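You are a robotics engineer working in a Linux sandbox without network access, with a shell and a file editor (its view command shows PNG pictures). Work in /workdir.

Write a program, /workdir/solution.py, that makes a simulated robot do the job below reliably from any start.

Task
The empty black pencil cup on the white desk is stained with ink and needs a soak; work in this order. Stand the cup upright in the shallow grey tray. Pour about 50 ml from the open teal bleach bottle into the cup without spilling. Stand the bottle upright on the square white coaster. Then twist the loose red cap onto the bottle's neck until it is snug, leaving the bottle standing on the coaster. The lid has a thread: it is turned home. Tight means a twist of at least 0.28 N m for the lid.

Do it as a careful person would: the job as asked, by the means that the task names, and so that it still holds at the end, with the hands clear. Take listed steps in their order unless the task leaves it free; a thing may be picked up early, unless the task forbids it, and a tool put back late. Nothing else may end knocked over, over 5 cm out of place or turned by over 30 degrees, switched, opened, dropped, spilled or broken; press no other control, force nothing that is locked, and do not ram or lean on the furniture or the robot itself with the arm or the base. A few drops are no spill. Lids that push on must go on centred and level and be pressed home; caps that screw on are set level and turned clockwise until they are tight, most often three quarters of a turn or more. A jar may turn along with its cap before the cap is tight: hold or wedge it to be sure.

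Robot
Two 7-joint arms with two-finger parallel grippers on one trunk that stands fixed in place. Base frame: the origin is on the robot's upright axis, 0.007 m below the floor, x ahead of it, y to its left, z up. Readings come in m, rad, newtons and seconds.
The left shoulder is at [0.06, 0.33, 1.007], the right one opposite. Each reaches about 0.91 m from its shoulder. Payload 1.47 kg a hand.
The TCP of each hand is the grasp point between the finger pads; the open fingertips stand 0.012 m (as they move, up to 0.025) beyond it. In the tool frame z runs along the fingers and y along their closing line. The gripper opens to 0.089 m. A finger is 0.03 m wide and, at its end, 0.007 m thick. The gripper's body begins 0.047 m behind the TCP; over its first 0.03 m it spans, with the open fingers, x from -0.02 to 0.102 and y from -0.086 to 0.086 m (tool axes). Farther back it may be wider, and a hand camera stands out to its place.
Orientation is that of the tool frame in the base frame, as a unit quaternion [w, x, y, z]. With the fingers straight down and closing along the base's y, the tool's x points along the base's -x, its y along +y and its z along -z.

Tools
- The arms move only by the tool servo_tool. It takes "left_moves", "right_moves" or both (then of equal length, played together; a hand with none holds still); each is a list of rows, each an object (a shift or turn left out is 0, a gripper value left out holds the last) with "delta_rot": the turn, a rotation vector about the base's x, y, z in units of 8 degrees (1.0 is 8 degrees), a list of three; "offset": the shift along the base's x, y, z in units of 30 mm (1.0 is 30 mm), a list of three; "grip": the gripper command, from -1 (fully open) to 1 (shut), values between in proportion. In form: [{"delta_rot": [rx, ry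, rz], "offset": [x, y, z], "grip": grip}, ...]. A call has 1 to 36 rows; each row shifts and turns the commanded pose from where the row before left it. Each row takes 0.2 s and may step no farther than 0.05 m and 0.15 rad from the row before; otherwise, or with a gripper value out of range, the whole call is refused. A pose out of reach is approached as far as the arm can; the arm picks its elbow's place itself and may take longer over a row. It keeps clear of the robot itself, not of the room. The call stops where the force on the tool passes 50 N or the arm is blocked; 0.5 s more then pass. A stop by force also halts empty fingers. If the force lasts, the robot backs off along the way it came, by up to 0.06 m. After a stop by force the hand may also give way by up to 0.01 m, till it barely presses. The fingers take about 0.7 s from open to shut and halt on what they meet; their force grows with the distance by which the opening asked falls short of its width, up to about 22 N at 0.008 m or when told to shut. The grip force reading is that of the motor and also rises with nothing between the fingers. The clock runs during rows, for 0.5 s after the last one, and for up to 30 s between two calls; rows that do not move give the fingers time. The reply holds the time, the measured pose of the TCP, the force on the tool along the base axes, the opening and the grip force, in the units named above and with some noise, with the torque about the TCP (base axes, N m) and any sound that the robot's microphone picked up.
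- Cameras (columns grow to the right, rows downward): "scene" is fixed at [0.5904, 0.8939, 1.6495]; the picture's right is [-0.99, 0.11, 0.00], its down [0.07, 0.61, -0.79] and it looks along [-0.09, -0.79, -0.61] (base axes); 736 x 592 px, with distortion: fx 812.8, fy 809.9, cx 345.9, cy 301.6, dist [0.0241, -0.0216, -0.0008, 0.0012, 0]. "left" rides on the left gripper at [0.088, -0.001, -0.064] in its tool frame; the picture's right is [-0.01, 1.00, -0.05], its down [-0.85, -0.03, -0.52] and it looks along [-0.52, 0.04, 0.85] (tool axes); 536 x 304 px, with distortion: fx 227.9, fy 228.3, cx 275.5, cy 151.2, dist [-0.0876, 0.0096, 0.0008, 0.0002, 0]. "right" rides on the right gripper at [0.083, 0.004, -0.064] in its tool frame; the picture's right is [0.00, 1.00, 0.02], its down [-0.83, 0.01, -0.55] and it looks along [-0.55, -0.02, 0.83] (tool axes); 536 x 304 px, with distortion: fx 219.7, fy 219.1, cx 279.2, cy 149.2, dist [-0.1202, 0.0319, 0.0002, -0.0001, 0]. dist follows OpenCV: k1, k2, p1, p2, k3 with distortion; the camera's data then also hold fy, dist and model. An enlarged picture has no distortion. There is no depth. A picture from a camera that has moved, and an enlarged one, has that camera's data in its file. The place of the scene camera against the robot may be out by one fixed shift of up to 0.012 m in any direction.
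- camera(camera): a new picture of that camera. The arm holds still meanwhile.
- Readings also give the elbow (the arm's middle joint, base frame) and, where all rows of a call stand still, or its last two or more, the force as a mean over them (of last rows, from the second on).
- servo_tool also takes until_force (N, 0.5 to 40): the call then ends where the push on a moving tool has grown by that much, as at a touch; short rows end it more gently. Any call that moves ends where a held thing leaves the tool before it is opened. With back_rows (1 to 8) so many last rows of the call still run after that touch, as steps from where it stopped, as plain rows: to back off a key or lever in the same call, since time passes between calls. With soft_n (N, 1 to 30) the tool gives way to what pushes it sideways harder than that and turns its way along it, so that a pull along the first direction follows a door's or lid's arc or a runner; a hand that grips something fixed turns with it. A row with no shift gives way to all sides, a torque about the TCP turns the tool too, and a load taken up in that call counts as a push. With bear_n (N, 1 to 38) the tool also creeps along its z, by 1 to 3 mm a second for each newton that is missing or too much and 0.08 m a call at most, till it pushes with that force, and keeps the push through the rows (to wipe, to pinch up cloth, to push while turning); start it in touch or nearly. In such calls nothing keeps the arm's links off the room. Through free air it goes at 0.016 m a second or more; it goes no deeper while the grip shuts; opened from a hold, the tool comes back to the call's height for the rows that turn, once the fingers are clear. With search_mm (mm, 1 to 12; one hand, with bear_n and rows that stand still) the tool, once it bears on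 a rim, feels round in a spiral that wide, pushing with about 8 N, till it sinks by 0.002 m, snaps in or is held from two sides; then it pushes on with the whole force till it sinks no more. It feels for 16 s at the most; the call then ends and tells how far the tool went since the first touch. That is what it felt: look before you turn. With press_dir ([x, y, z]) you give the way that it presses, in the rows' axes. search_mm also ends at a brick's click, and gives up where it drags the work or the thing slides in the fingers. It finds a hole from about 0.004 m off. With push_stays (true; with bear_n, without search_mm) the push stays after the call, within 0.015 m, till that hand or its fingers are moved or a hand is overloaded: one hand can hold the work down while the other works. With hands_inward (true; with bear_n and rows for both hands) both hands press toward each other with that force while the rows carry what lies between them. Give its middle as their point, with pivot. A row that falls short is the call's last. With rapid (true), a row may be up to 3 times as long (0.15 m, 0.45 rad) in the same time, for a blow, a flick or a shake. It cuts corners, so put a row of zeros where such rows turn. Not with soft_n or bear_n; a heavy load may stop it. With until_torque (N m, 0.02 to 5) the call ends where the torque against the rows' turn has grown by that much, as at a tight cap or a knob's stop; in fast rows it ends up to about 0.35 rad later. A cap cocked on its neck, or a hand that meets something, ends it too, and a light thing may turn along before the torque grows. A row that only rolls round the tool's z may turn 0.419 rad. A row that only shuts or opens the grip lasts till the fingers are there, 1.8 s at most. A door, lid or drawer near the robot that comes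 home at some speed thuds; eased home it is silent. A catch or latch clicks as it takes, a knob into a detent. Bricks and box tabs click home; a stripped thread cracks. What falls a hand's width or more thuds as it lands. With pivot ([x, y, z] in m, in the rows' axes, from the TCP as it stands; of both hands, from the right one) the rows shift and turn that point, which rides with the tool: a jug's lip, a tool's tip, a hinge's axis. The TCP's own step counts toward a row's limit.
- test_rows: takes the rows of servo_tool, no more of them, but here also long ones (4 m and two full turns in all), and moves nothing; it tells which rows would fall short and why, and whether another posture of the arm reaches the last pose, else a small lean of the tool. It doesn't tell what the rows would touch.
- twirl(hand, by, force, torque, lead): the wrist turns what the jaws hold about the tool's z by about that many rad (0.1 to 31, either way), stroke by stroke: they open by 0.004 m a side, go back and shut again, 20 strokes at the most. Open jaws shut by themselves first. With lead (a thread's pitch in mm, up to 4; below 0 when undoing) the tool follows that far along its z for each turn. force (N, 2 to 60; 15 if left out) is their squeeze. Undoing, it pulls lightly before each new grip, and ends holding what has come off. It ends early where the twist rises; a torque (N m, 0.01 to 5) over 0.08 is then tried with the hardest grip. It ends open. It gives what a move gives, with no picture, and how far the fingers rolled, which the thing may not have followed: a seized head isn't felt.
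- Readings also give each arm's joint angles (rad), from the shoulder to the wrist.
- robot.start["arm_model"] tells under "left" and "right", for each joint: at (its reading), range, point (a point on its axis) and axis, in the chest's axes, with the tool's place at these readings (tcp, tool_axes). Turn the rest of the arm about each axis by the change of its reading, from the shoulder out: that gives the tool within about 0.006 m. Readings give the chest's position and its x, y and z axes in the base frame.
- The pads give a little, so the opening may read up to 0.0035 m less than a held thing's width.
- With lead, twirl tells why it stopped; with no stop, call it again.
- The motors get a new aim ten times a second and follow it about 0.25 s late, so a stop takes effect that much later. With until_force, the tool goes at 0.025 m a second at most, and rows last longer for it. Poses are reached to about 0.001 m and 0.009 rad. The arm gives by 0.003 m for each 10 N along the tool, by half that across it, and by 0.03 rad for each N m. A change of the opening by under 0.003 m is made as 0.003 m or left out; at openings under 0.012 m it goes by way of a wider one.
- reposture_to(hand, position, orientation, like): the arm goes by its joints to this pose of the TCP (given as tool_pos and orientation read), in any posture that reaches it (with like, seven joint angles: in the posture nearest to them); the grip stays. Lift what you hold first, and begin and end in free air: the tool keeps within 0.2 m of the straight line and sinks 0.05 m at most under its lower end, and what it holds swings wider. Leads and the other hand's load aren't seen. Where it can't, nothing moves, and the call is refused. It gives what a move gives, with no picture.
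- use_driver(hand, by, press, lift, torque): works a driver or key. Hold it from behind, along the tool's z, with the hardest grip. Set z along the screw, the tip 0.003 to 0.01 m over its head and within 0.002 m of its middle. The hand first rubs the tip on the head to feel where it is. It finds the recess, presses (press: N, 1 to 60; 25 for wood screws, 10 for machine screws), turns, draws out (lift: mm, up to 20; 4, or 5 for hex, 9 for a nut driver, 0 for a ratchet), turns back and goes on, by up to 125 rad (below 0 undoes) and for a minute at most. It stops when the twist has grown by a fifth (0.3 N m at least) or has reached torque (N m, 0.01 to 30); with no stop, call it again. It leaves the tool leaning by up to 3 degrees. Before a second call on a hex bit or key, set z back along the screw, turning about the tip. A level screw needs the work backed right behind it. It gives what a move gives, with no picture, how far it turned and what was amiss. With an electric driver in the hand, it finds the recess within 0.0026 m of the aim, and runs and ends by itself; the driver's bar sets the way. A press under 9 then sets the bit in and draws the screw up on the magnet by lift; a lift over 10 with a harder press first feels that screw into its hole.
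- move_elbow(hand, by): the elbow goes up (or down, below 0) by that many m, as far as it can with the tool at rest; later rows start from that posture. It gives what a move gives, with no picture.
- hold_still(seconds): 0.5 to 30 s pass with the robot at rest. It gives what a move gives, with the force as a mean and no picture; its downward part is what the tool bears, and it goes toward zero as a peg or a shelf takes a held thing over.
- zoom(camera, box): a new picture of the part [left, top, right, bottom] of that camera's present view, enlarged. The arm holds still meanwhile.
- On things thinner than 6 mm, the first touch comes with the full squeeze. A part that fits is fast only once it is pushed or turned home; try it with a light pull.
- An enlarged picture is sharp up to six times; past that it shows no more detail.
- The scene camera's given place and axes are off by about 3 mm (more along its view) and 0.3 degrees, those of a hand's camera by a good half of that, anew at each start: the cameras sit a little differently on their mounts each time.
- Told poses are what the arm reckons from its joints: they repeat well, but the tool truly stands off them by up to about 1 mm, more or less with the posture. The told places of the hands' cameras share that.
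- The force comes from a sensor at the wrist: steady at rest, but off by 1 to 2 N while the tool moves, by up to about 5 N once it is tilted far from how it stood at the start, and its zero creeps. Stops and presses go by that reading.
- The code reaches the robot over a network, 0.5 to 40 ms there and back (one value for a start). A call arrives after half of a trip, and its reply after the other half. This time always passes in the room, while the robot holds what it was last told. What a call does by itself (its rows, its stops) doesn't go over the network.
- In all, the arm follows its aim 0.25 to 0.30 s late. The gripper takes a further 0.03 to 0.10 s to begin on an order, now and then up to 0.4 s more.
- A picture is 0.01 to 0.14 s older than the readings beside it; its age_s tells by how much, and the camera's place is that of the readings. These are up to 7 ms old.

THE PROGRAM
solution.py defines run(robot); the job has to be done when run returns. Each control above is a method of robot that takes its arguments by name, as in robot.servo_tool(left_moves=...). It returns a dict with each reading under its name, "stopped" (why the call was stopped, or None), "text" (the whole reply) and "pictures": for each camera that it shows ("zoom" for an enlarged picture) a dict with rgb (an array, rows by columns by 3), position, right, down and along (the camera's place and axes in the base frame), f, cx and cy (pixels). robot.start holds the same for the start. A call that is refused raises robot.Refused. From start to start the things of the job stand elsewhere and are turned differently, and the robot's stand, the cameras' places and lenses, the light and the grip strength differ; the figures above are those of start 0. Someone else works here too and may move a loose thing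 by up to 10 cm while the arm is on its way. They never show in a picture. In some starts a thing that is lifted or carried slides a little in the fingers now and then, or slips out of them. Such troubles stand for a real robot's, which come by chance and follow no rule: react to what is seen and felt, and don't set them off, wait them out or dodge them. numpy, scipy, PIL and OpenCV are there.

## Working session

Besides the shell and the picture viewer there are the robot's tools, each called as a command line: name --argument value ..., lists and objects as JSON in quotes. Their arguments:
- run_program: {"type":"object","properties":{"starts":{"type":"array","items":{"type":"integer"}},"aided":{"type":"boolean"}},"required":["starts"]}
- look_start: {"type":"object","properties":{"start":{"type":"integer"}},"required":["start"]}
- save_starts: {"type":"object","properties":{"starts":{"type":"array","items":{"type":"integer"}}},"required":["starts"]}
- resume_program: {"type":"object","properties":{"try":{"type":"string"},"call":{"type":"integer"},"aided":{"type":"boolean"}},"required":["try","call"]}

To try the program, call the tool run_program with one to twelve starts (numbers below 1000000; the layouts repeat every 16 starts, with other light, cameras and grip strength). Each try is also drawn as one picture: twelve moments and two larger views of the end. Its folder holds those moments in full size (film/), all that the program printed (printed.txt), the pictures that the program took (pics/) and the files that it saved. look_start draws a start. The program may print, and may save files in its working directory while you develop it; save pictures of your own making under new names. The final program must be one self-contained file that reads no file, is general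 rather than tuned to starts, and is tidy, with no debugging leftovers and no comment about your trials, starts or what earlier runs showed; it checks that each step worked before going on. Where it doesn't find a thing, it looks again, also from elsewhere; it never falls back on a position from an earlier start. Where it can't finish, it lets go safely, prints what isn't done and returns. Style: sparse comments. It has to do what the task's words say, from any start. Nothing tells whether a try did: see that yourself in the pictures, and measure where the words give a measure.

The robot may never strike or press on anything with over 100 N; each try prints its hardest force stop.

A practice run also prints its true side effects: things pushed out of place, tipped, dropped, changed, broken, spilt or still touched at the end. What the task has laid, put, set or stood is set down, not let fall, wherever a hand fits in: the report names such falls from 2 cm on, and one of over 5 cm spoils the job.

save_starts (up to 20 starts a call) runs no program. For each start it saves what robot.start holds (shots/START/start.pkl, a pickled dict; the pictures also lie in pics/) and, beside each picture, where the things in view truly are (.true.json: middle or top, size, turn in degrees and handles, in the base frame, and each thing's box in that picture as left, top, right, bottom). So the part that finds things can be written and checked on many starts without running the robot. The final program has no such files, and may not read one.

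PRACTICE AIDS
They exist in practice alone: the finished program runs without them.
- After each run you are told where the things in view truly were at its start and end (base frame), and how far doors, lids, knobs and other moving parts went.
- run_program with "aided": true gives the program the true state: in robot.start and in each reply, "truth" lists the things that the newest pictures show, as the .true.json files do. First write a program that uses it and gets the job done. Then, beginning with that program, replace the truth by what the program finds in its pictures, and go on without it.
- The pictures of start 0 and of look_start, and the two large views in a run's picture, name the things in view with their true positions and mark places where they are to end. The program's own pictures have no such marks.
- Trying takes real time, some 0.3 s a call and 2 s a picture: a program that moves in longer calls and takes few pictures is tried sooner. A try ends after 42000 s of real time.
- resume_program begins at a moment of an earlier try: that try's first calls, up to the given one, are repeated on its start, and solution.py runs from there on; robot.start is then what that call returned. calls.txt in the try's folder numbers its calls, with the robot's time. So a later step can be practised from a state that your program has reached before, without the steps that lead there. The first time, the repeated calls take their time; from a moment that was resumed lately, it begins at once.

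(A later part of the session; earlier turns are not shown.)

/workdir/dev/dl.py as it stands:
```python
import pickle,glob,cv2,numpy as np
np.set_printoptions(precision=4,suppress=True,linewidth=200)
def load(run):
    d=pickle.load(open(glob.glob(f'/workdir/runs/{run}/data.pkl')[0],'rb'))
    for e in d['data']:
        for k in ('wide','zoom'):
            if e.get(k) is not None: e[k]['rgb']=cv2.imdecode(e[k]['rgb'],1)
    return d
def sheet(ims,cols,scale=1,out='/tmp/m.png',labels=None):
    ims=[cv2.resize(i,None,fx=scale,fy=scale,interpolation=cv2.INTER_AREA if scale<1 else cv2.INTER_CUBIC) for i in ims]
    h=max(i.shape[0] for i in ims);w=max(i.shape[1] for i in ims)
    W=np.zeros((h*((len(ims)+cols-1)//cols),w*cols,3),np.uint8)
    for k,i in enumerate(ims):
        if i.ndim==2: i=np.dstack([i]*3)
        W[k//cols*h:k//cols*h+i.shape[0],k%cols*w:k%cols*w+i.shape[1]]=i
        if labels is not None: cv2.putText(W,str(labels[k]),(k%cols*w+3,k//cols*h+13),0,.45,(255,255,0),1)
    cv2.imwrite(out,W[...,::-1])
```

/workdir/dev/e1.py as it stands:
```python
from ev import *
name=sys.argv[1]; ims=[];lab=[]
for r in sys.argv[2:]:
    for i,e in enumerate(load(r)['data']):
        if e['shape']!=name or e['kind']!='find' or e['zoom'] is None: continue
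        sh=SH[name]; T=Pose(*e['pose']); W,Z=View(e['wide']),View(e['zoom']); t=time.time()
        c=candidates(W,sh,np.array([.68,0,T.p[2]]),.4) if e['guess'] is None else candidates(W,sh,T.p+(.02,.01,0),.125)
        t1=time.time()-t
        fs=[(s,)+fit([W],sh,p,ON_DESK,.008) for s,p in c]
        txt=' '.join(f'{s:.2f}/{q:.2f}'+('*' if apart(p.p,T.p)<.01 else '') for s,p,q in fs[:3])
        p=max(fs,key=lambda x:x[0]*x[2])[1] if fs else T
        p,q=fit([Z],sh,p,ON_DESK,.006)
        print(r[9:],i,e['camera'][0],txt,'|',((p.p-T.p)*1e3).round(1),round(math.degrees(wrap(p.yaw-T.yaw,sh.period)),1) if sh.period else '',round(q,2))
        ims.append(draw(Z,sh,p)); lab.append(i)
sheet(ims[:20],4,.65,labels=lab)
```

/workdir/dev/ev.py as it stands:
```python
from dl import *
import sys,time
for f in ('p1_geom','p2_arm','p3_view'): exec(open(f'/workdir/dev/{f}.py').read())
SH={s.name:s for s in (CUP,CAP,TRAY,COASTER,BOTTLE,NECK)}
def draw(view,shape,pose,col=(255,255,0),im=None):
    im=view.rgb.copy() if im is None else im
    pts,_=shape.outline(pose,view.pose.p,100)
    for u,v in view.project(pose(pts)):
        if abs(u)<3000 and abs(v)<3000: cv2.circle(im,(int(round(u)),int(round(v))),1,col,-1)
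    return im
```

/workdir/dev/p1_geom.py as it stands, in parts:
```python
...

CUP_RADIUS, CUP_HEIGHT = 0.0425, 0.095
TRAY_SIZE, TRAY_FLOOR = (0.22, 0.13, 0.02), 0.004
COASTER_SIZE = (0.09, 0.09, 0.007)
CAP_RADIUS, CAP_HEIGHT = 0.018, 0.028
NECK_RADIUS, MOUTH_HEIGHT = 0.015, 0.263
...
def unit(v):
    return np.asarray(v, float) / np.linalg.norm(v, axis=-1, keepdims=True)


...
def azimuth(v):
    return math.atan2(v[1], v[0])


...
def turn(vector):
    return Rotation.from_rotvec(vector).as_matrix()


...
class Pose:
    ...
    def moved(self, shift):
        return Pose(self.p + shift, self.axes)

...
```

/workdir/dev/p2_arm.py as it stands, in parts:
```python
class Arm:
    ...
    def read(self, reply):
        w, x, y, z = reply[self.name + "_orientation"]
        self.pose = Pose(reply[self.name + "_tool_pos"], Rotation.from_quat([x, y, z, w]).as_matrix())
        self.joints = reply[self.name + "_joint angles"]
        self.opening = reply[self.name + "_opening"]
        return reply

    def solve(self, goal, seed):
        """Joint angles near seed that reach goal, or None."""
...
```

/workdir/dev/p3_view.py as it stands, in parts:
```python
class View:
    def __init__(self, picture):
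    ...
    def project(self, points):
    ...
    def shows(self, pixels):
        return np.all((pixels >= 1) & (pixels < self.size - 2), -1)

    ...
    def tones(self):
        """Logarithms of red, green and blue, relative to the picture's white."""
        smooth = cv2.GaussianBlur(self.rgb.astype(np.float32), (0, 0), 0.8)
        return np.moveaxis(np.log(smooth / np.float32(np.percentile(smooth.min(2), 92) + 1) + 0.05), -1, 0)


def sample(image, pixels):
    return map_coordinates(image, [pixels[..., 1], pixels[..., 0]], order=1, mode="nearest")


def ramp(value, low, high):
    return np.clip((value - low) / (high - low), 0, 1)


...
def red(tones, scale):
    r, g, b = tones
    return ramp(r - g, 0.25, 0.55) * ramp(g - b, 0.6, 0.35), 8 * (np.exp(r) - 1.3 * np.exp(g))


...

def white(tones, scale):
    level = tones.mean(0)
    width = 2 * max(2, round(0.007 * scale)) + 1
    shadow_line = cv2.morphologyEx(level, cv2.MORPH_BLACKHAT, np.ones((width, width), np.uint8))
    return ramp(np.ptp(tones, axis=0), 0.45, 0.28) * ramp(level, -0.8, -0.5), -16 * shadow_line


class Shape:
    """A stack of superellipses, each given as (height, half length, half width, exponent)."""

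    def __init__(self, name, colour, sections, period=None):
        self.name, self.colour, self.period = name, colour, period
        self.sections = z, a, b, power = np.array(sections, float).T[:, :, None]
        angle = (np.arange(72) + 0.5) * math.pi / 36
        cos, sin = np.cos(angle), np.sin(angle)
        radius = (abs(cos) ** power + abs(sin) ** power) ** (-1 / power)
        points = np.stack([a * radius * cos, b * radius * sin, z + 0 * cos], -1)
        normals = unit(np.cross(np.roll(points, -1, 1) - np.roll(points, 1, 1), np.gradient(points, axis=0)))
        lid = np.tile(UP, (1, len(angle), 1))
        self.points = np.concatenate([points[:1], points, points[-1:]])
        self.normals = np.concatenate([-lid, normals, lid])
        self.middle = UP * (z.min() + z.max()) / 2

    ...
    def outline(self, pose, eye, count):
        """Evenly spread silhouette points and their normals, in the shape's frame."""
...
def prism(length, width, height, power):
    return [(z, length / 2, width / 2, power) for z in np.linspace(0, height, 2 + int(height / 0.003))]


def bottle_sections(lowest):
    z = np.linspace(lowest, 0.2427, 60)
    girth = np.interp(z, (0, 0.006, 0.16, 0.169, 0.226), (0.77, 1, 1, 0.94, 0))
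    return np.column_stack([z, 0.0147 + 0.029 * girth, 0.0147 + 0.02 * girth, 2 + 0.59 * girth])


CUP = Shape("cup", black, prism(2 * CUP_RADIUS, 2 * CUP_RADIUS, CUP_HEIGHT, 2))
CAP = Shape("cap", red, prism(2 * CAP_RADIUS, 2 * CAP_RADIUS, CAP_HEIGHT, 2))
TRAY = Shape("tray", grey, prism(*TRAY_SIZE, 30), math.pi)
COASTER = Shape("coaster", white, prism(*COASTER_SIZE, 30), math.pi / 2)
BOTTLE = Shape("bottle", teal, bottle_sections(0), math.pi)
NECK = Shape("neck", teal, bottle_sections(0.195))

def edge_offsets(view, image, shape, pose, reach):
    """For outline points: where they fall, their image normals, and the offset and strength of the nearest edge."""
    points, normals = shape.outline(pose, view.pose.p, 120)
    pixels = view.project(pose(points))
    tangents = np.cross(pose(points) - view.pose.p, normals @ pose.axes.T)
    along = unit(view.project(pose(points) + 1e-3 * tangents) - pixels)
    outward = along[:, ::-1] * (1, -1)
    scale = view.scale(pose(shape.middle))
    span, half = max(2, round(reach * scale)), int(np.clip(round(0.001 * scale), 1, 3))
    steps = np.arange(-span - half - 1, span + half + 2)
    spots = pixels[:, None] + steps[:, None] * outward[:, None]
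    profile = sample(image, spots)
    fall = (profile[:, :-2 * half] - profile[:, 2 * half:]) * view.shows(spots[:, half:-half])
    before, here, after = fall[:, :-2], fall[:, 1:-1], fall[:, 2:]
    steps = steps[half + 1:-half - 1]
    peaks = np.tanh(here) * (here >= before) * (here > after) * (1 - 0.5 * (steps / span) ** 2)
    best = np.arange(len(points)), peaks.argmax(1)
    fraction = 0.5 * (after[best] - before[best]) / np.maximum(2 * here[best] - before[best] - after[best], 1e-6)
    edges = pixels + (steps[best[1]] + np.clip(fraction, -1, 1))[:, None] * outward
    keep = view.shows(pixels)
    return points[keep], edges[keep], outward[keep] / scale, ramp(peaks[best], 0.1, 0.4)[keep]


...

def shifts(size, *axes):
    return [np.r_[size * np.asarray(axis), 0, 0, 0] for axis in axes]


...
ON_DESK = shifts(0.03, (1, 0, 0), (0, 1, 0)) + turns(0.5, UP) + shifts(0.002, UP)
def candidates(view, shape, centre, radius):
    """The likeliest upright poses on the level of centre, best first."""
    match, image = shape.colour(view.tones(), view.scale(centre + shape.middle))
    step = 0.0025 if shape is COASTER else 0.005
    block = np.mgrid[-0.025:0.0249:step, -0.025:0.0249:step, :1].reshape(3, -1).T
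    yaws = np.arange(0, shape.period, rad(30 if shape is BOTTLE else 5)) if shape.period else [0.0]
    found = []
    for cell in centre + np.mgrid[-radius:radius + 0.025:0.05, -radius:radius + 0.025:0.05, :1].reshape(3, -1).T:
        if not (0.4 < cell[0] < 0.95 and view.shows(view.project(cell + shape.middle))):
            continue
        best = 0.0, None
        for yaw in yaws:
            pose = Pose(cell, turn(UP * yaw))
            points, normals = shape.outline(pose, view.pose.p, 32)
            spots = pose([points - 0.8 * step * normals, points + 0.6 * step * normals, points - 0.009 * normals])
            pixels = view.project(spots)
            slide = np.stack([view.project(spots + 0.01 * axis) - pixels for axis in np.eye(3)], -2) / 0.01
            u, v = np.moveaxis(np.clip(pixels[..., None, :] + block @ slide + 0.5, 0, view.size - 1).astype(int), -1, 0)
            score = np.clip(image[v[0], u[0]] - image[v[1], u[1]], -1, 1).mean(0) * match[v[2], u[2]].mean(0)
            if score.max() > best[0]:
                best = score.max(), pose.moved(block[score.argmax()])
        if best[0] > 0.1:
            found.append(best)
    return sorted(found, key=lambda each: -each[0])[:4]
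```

View /tmp/m.png

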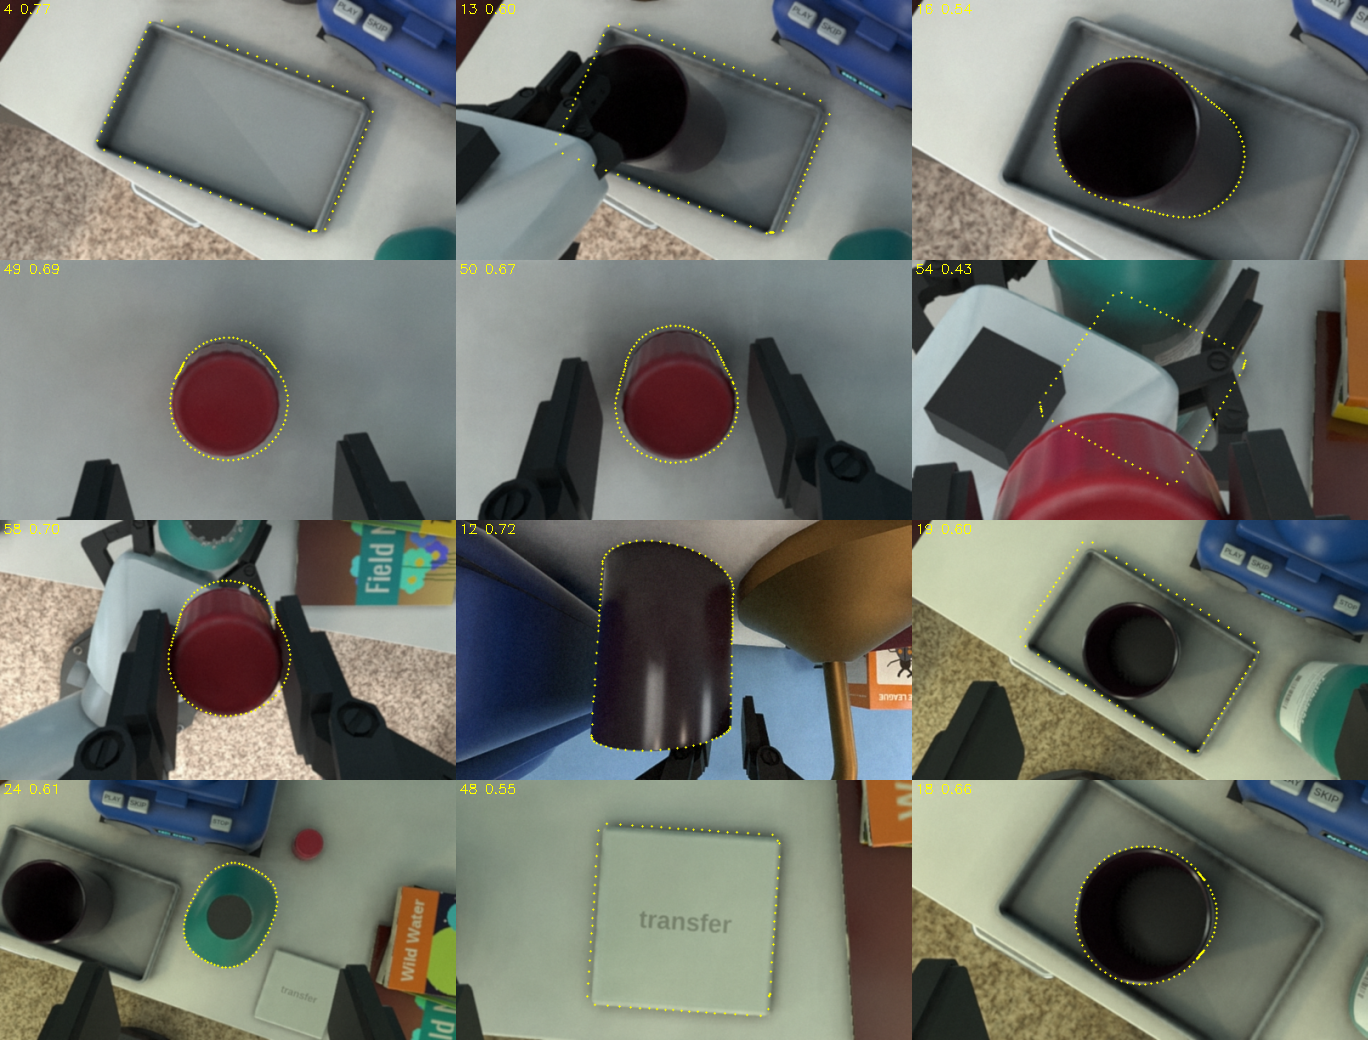

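```bash
cd /workdir/dev; python3 - <<'EOF'
s=open('p3_view.py').read()
s=s.replace("8 * (np.exp(r) - 1.3 * np.exp(g))","4 * np.exp(r) - 10 * np.exp(g)")
a=s.index("def white("); b=s.index("class Shape")
s=s[:a]+'''def white(tones, scale):
    level = tones.mean(0)
    window = np.ones((2 * max(2, round(0.006 * scale)) + 1,) * 2, np.uint8)
    shadow_line = cv2.morphologyEx(level, cv2.MORPH_BLACKHAT, window)
    plain = ramp(np.ptp(tones, axis=0), 0.5, 0.35) * ramp(level, -1.1, -0.8)
    return plain * ramp(cv2.blur(shadow_line, window.shape), 0.06, 0.03), -16 * shadow_line * cv2.erode(plain, window)


'''+s[b:]
a=s.index("def edge_offsets("); b=s.index("def shifts(")
s=s[:a]+'''def find_edges(view, images, shape, pose, reach):
    """Outline points, the edge pixel found for each, its outward direction per metre and its strength."""
    match, image = images
    points, normals = shape.outline(pose, view.pose.p, 120)
    pixels = view.project(pose(points))
    tangents = np.cross(pose(points) - view.pose.p, normals @ pose.axes.T)
    outward = unit(view.project(pose(points) + 1e-3 * tangents) - pixels)[:, ::-1] * (1, -1)
    scale = view.scale(pose(shape.middle))
    span, half = max(2, round(reach * scale)), int(np.clip(round(0.001 * scale), 1, 3))
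    steps = np.arange(-span - half - 1, span + half + 2)
    spots = pixels[:, None] + steps[:, None] * outward[:, None]
    profile = sample(image, spots)
    fall = (profile[:, :-2 * half] - profile[:, 2 * half:]) * view.shows(spots[:, half:-half])
    before, here, after = fall[:, :-2], fall[:, 1:-1], fall[:, 2:]
    steps = steps[half + 1:-half - 1]
    peaks = np.tanh(here) * (here >= before) * (here > after) * (1 - 0.5 * (steps / span) ** 2)
    best = np.arange(len(points)), peaks.argmax(1)
    fraction = 0.5 * (after[best] - before[best]) / np.maximum(2 * here[best] - before[best] - after[best], 1e-6)
    edges = pixels + (steps[best[1]] + np.clip(fraction, -1, 1))[:, None] * outward
    within = np.max([sample(match, edges - depth * scale * outward) for depth in (0.003, 0.008)], 0)
    keep = view.shows(pixels)
    return points[keep], edges[keep], outward[keep] / scale, (ramp(peaks[best], 0.1, 0.35) * within)[keep]


def fit(views, shape, pose, freedom, reach):
    """Match the outline to the views; freedom lists the allowed (shift, turn) motions at their likely size.

    Returns the pose and the share of the outline that was found.
    """
    start, pivot = pose, pose(shape.middle)
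    images = [shape.colour(view.tones(), view.scale(pivot)) for view in views]
    grain = max(0.0007, 0.8 / min(view.scale(pivot) for view in views))

    def posed(amounts):
        motion = amounts[:-1] @ np.array(freedom)
        return Pose(pivot + motion[:3], turn(motion[3:])) @ start.moved(-pivot)

    def misses(amounts):
        pose, swell = posed(amounts), 0.0005 * amounts[-1]
        return np.concatenate([np.sum((view.project(pose(points)) - edges) * outward, 1) + swell
                               for view, (points, edges, outward, _) in zip(views, found)])

    amounts, basis = np.zeros(len(freedom) + 1), np.eye(len(freedom) + 1)
    for span in np.maximum(reach * 0.7 ** np.arange(8), 3.5 * grain):
        found = [find_edges(*each, shape, posed(amounts), span) for each in zip(views, images)]
        strength = np.concatenate([each[3] for each in found])
        if strength.sum() < 8:
            return start, 0.0
        for narrowing in (1, 1.5, 2, 2.5):
            miss = misses(amounts)
            weight = strength / (1 + (narrowing * miss / span) ** 2) ** 2 / (3 * grain) ** 2
            slope = np.array([misses(amounts + 0.01 * nudge) - miss for nudge in basis]) / 0.01
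            amounts -= np.linalg.solve(slope * weight @ slope.T + basis, slope * weight @ miss + amounts)
    return posed(amounts), float(strength @ (abs(misses(amounts)) < 1.5 * grain) / max(len(strength), 80 * len(views)))


'''+s[b:]
s=s.replace("""            spots = pose([points - 0.8""","""            if len(points) < 32:
                break
            spots = pose([points - 0.8""")
open('p3_view.py','w').write(s)
EOF
cat > e4.py <<'EOF'
from ev import *
D={r:load(r)['data'] for r in ('017_start3','017_start6')}
CAM={'017_start3':np.array([-.5,1.3,-1.5])*1e-3,'017_start6':np.array([-.4,3.4,2])*1e-3}
def q(name,sh):
    out=[]
    for r in D:
        for e in D[r]:
            if e['shape']==name and e['kind']=='find' and e['camera']=='right':
                Z=View(e['zoom']); Z.pose.p-=Z.pose.axes@CAM[r]
                p,s=fit([Z],sh,Pose(*e['pose']),ON_DESK[:3],.005)
                pts,edges,o,st=find_edges(Z,sh.colour(Z.tones(),Z.scale(p.p)),sh,p,.003); res=np.sum((edges-Z.project(p(pts)))*o,1)*1e3
                if s>.45: out.append(np.c_[pts,res,st*0+s][st>.8])
    return np.concatenate(out)
m=lambda a:np.round(np.percentile(a,[25,50,75]),2) if len(a) else None
for a,b in ((.208,.122),(.21,.124)):
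    R=q('tray',Shape('t',grey,prism(a,b,.02,30))); print('tray',a,b,m(R[abs(R[:,0])>a/2-.001,3]),m(R[abs(R[:,1])>b/2-.001,3]),'top',m(R[R[:,2]>.019,3]),'bot',m(R[R[:,2]<.001,3]),R[:,4].mean())
for n,h in (('coaster',.007),('cup',.095),('cap',.028)):
    R=q(n,SH[n]); print(n,'top',m(R[R[:,2]>h-.001,3]),'bot',m(R[R[:,2]<.001,3]),'side',m(R[(R[:,2]>.001)&(R[:,2]<h-.001),3]),R[:,4].mean())
EOF
python3 e4.py
```

```text
tray 0.208 0.122 [-0.07  0.52  1.29] [-0.65 -0.41 -0.17] top [-0.44 -0.1   0.8 ] bot [-0.84 -0.    0.51] 0.6498216569193093
tray 0.21 0.124 [-0.36  0.05  0.29] [-1.87 -0.44 -0.02] top [-0.75 -0.02  0.22] bot [-0.71 -0.35 -0.24] 0.6682250402607441
coaster top [-0.83 -0.71 -0.56] bot [-0.91 -0.53 -0.2 ] side [-0.44 -0.24 -0.05] 0.870794194980049
cup top [-0.66 -0.45 -0.09] bot [-0.59 -0.44 -0.21] side [-1.72 -0.75  0.05] 0.578739903344572
cap top [-1.5  -1.28 -1.1 ] bot [-1.1  -0.86 -0.48] side [-2.2  -1.44 -0.97] 0.926013713943923
```

```bash
cd /workdir/dev; python3 - <<'EOF'
s=open('p1_geom.py').read()
s=s.replace("0.0425, 0.095","0.0421, 0.095").replace("(0.22, 0.13, 0.02)","(0.21, 0.122, 0.02)").replace("(0.09, 0.09, 0.007)","(0.089, 0.089, 0.007)").replace("0.018, 0.028","0.0172, 0.028")
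open('p1_geom.py','w').write(s)
s=open('p3_view.py').read()
s=s.replace("prism(2 * CAP_RADIUS, 2 * CAP_RADIUS, CAP_HEIGHT, 2))","prism(2 * CAP_RADIUS, 2 * CAP_RADIUS, CAP_HEIGHT - 0.002, 2) + [(CAP_HEIGHT, 0.016, 0.016, 2)])")
open('p3_view.py','w').write(s)
EOF
cat > e5.py <<'EOF'
from ev import *
RIM=Shape('rim',black,prism(2*CUP_RADIUS,2*CUP_RADIUS,CUP_HEIGHT,2)[-2:])
def unwrap(view,cup,R):
    away=azimuth(cup.p-view.pose.p); ang=away+np.radians(np.arange(-60,61,1.)); z=np.arange(-.004,.04,.0002)
    P=cup.p+np.stack(np.broadcast_arrays(R*np.cos(ang),R*np.sin(ang),z[:,None]),-1)
    return np.stack([sample(t,view.project(P)) for t in view.tones()],-1),z
ims=[];lab=[]
for r in sys.argv[1:]:
    d=load(r); D=d['data']; ii=[i for i,e in enumerate(D) if e['kind']=='level']; ii=ii[-9:]+[ii[-1]+1,ii[-1]+2]
    for i in ii:
        e=D[i]; Z=View(e['zoom']); T=Pose(*e['pose'])
        p,q=fit([Z],RIM,T,ON_DESK[:2],.008)
        out=[]
        for R in (.0385,.0395,.0405):
            U,z=unwrap(Z,p,R); g=np.tanh(np.linalg.norm(U[8:]-U[:-8],axis=-1)/.3)[:,50:105].mean(1); k=g.argmax(); out+=[z[k+4]*1e3,g[k]]
            if R==.0395: ims.append((np.clip(np.exp(U[::-1])*1.6,0,1)**.7*255).astype(np.uint8)); lab.append(i)
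        print(r[9:],i,((p.p-T.p)*1e3).round(1)[:2],round(q,2),np.round(out,2))
sheet(ims,11,1,labels=lab)
EOF
python3 e5.py 017_start3 017_start6
```

```text
3 35 [-1.1 -1. ] 0.67 [24.2   0.38  0.    0.37 28.    0.37]
3 36 [-1.  -1.1] 0.68 [32.6   0.39 30.8   0.39 28.8   0.4 ]
3 37 [-1. -1.] 0.71 [6.4  0.86 4.   0.84 1.6  0.82]
3 38 [-1. -1.] 0.71 [ 2.2   0.79 -0.2   0.77 -2.2   0.78]
3 39 [-1. -1.] 0.68 [ 3.    0.76  0.2   0.76 -2.    0.78]
3 40 [-1. -1.] 0.7 [6.8  0.8  4.6  0.83 2.4  0.83]
3 41 [-1. -1.] 0.72 [12.2   0.85  9.6   0.85  7.6   0.85]
3 42 [-0.9 -1. ] 0.73 [16.    0.79 13.6   0.83 11.2   0.85]
3 43 [-0.9 -1. ] 0.72 [17.8   0.89 15.4   0.9  13.    0.89]
3 44 [-0.6 -1.2] 0.89 [19.8   0.92 18.    0.92 15.6   0.92]
3 45 [-0.1 -1. ] 0.88 [18.2   0.95 16.2   0.94 14.4   0.94]
6 37 [-3.5 -2.5] 0.72 [34.    0.35 31.6   0.35 13.6   0.34]
6 38 [-3.4 -2.5] 0.74 [33.4   0.33 38.6   0.34 37.8   0.36]
6 39 [-3.4 -2.6] 0.72 [25.    0.56 22.6   0.56 20.4   0.53]
6 40 [-3.4 -2.5] 0.76 [ 1.2   0.81 -1.2   0.79 -3.2   0.74]
6 41 [-3.4 -2.6] 0.72 [ 1.4   0.87 -1.    0.86 -3.2   0.82]
6 42 [-3.4 -2.6] 0.67 [6.6  0.8  4.2  0.78 1.8  0.76]
6 43 [-3.4 -2.5] 0.67 [9.6  0.67 7.8  0.64 5.6  0.68]
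6 44 [-3.5 -2.4] 0.62 [16.8   0.59 14.4   0.61 12.    0.62]
6 45 [-3.4 -2.5] 0.65 [16.6   0.83 14.2   0.84 11.8   0.85]
6 46 [-3.1 -2.7] 0.93 [16.4   0.89 14.    0.9  11.8   0.9 ]
6 47 [-3.6 -2.7] 0.74 [16.8   0.96 15.2   0.96 13.6   0.97]
```

View /tmp/m.png

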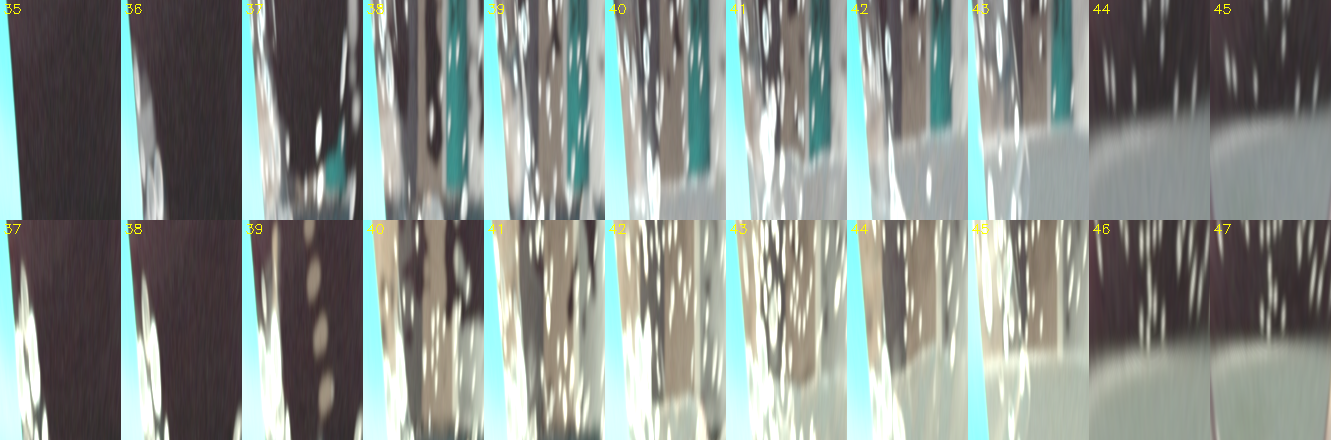

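```bash
cd /workdir/dev; python3 - <<'EOF'
from dl import *
for r in ('017_start3','017_start6'):
    d=load(r); print(np.array(d['pour'][1])[-8:].T.round(1))
EOF
grep -n "" ../runs/017_start3/calls.txt | sed -n '166,178p'
```

```text
[[128.6 130.4 132.2 133.8 135.6 137.4 139.  140.8]
 [ 88.   88.7  89.4  90.1  90.8  91.5  92.2  92.9]
 [  3.9   3.8   3.7   3.8   3.8   3.7   3.5   3.4]]
[[138.2 140.  142.  143.8 145.6 147.4 149.4 151.2]
 [ 89.2  89.9  90.6  91.3  92.   92.7  93.4  94.1]
 [  2.6   2.5   2.6   2.6   2.4   2.3   2.2   2.1]]
166:166 139.3 s hold_still
167:167 139.3 s zoom
168:168 140.1 s servo_tool
169:169 141.1 s hold_still
170:170 141.1 s zoom
171:171 142.4 s servo_tool
172:172 142.4 s zoom
173:173 143.9 s servo_tool
174:174 145.0 s hold_still
175:175 146.5 s servo_tool
176:176 147.5 s hold_still
177:177 149.0 s servo_tool
178:178 150.0 s hold_still
```

```bash
cd /workdir/dev
python3 - <<'EOF'
s=open('p3_view.py').read()
s=s.replace("""    def __init__(self, name, colour, sections, period=None):
        self.name, self.colour, self.period = name, colour, period
""","""    def __init__(self, name, colour, sections, period=None, tolerance=0.0007):
        self.name, self.colour, self.period, self.tolerance = name, colour, period, tolerance
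""")
s=s.replace("grain = max(0.0007, 0.8","grain = max(shape.tolerance, 0.8")
s=s.replace("CAP = Shape(","""RIM = Shape("cup", black, prism(2 * CUP_RADIUS, 2 * CUP_RADIUS, CUP_HEIGHT, 2)[-2:], tolerance=0.00025)
CAP = Shape(""")
s=s.replace("prism(*TRAY_SIZE, 30), math.pi)","prism(*TRAY_SIZE, 30), math.pi, tolerance=0.0012)")
s=s.replace("bottle_sections(0), math.pi)","bottle_sections(0), math.pi, tolerance=0.0009)")
open('p3_view.py','w').write(s)
EOF
cat > e6.py <<'EOF'
from ev import *
ims=[]
for r in sys.argv[1:]:
    d=load(r); D=d['data']; ii=[i for i,e in enumerate(D) if e['kind']=='level']
    for i in [ii[0],ii[-1],ii[-1]+1]:
        e=D[i]; Z=View(e['zoom']); T=Pose(*e['pose']); p,q=fit([Z],RIM,T,ON_DESK[:2],.008); print((p.p-T.p)*1e3,q)
        ang=azimuth(p.p-Z.pose.p)+np.radians(np.arange(-180,180,.8)); R=np.arange(.047,.036,-.0001)[:,None]
        px=Z.project(p.p+np.stack(np.broadcast_arrays(R*np.cos(ang),R*np.sin(ang),.095),-1)).astype(np.float32)
        im=(255*(cv2.remap(Z.rgb,px[...,0],px[...,1],1)/255)**.6).astype(np.uint8); im[49,::6]=(255,255,0); ims.append(im)
    out=[]
    for i in ii:
        Z=View(D[i]['zoom']); ang=azimuth(p.p-Z.pose.p)+np.radians(np.arange(0,40,1.)); z=np.arange(-.025,0,.0005)[:,None]
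        U=sample(Z.tones().mean(0),Z.project(p.p+np.stack(np.broadcast_arrays(.0385*np.cos(ang),.0385*np.sin(ang),z),-1))); out.append(np.percentile(U,30))
    print(np.round(out,2))
sheet(ims,3,1)
EOF
python3 e6.py 017_start3 017_start6
```

```text
[-1.1829 -0.926   0.    ] 0.5951015602797269
[-1.2137 -0.8747  0.    ] 0.5952639998081658
[-0.6048 -1.2303  0.    ] 0.8184866894781588
[-2.82 -2.81 -2.81 -2.82 -2.8  -2.81 -2.81 -1.95 -2.57 -2.65 -1.09 -1.11 -1.06 -1.13]
[-3.5209 -2.4933  0.    ] 0.5586591891944408
[-3.6051 -2.3366  0.    ] 0.5501719031482935
[-3.0742 -2.7078  0.    ] 0.8292195995151996
[-2.73 -2.75 -2.76 -2.72 -2.72 -2.74 -2.73 -2.62 -2.06 -1.9  -0.88 -0.85 -0.95 -0.96]
```

View /tmp/m.png

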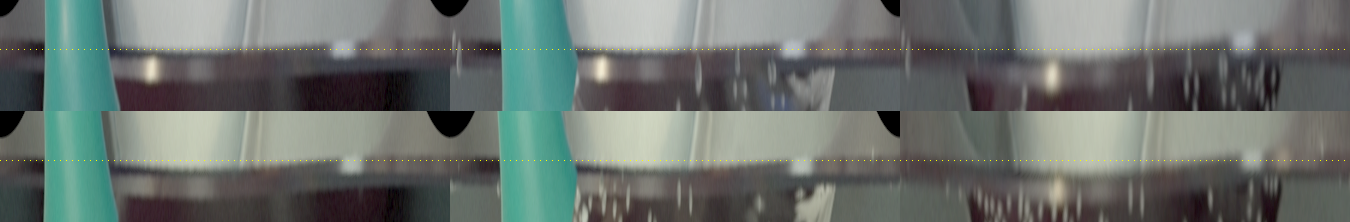

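```bash
cd /workdir/dev; python3 - <<'EOF'
s=open('p3_view.py').read()
s=s.replace("""        self.points = np.concatenate([points[:1], points, points[-1:]])
        self.normals = np.concatenate([-lid, normals, lid])
""","""        first = 0 if z.min() == 0 else 1
        self.points = np.concatenate([points[:1], points, points[-1:]])[first:]
        self.normals = np.concatenate([-lid, normals, lid])[first:]
""")
s=s.replace("""prism(2 * CUP_RADIUS, 2 * CUP_RADIUS, CUP_HEIGHT, 2)[-2:], tolerance=0.00025)""","""cylinder(CUP_RADIUS, CUP_HEIGHT - 0.0008)[-2:], tolerance=0.00025)""")
s=s.replace("prism(2 * CUP_RADIUS, 2 * CUP_RADIUS, CUP_HEIGHT, 2)","cylinder(CUP_RADIUS, CUP_HEIGHT)").replace("prism(2 * CAP_RADIUS, 2 * CAP_RADIUS, CAP_HEIGHT - 0.002, 2)","cylinder(CAP_RADIUS, CAP_HEIGHT - 0.002)")
s=s.replace("def bottle_sections","""def cylinder(radius, height):
    return prism(2 * radius, 2 * radius, height, 2)


def bottle_sections""")
s=s.replace("""    return points[keep], edges[keep], outward[keep] / scale, (ramp(peaks[best], 0.1, 0.35) * within)[keep]""",
"""    strength = ramp(peaks[best], 0.1, 0.35) * within * min(1.0, 1.5 * keep.mean())
    return points[keep], edges[keep], outward[keep] / scale, strength[keep]""")
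s=s.replace("float(strength @ (abs(misses(amounts)) < 1.5 * grain) / max(len(strength), 80 * len(views)))","float(np.mean(strength * (abs(misses(amounts)) < 1.5 * grain)))")
s+='''

def cup_wall(view, cup, angles):
    """Heights, and the tones seen at each along the far inner wall; heights below zero show the floor."""
    heights = np.arange(-0.025, 0.035, 0.0002)
    around = azimuth(cup.p - view.pose.p) + np.radians(np.arange(*angles))
    wall = np.broadcast_arrays(CUP_BORE * np.cos(around), CUP_BORE * np.sin(around), heights[:, None] + CUP_FLOOR)
    pixels = view.project(cup.p + np.stack(wall, -1))
    return heights, np.stack([sample(tone, pixels) for tone in view.tones()], -1)


def floor_shine(heights, tones, percentile):
    return np.percentile(tones[heights < 0].mean(-1), percentile)


def liquid_volume(heights, tones):
    """Millilitres, from the edge where the liquid's even surface ends; None where there is no such edge."""
    surface = np.median(tones[heights < 0], (0, 1))
    even = ramp(np.linalg.norm(tones - surface, axis=-1), 0.7, 0.3).mean(1)
    even_below = np.convolve(even, np.ones(25) / 25)[:len(even) - 8]
    edge = np.tanh(np.linalg.norm(tones[8:] - tones[:-8], axis=-1) / 0.3).mean(1)
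    score = edge * even_below * (heights[4:-4] > 0)
    if score.max() < 0.4:
        return None
    return float(heights[4 + score.argmax()] * math.pi * CUP_BORE ** 2 * 1e6)
'''
open('p3_view.py','w').write(s)
s=open('p1_geom.py').read()
s=s.replace("TRAY_SIZE, TRAY_FLOOR","CUP_BORE, CUP_FLOOR = 0.0385, 0.003\nTRAY_SIZE, TRAY_FLOOR")
open('p1_geom.py','w').write(s)
EOF
cat > e6.py <<'EOF'
from ev import *
import ev
for r in sys.argv[1:]:
    d=load(r); D=d['data']; ii=[i for i,e in enumerate(D) if e['kind']=='level']
    for i in ii[-8:]+[ii[-1]+1,ii[-1]+2]:
        e=D[i]; Z=View(e['zoom']); T=Pose(*e['pose']); p,q=fit([Z],RIM,T,ON_DESK[:2],.008); o=[]
        for ev.CUP_BORE in (.0385,.0395):
          for ang in ((5,45),(-45,-5),(-15,15)):
            w=cup_wall(Z,p,ang); v=liquid_volume(*w); o.append(v and round(v))
        ev.CUP_BORE=.0385; h,t=cup_wall(Z,p,(5,45)); edge=np.tanh(np.linalg.norm(t[8:]-t[:-8],axis=-1)/.3).mean(1)
        print(i,((p.p-T.p)*1e3).round(2)[:2],round(q,2),o,round(floor_shine(h,t,30),1),round(floor_shine(h,t,90),1),'edge',round(h[4+edge.argmax()]*1e3,1))
EOF
python3 e6.py 017_start3 017_start6
```

```text
36 [-1.   -0.81] 0.7 [None, None, 138, None, None, 134] -2.8 -2.7 edge 33.8
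37 [-0.95 -0.77] 0.68 [1, None, 12, None, None, 2] -2.0 -1.0 edge -1.6
38 [-0.97 -0.81] 0.71 [None, None, 1, None, None, None] -2.5 -0.9 edge -0.8
39 [-1.06 -0.79] 0.73 [None, None, None, None, None, None] -2.6 -1.0 edge -0.4
40 [-1.03 -0.85] 0.79 [18, None, 16, 8, None, 6] -1.1 -1.0 edge 4.0
41 [-1.05 -0.86] 0.77 [38, None, 38, 27, None, 30] -1.1 -0.6 edge 8.2
42 [-1.03 -0.83] 0.79 [61, None, None, 52, None, None] -1.1 -0.8 edge 13.0
43 [-0.98 -0.7 ] 0.68 [67, 62, 67, 59, 54, 59] -1.1 -1.1 edge 14.4
44 [-0.82 -1.01] 0.84 [71, 66, 69, 62, 58, 62] -1.3 -1.3 edge 17.4
45 [-0.39 -0.75] 0.91 [69, 70, 70, 64, 64, 66] -1.3 -1.2 edge 15.0
38 [-3.77 -2.53] 0.78 [None, None, None, None, None, None] -2.7 -2.6 edge -15.0
39 [-3.75 -2.58] 0.77 [68, None, 107, 60, None, 101] -2.7 -1.5 edge 22.4
40 [-3.79 -2.58] 0.79 [1, None, None, None, None, None] -2.0 -1.3 edge -1.0
41 [-3.77 -2.61] 0.8 [1, None, None, None, None, None] -2.0 -0.6 edge -0.8
42 [-3.77 -2.61] 0.78 [21, 86, 19, 10, 76, 8] -0.9 -0.6 edge 4.6
43 [-3.77 -2.6 ] 0.76 [33, None, 32, 23, None, 23] -0.9 -0.3 edge 7.2
44 [-3.77 -2.54] 0.76 [66, 43, 47, 58, 34, 39] -1.0 -0.4 edge 14.4
45 [-3.77 -2.59] 0.69 [67, 62, 65, 59, 54, 57] -1.0 -0.9 edge 14.6
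46 [-3.65 -2.57] 0.86 [66, 65, 64, 57, 57, 57] -1.2 -1.2 edge 14.6
47 [-3.95 -2.76] 0.98 [67, 69, 67, 62, 63, 62] -1.2 -1.1 edge 15.0
```

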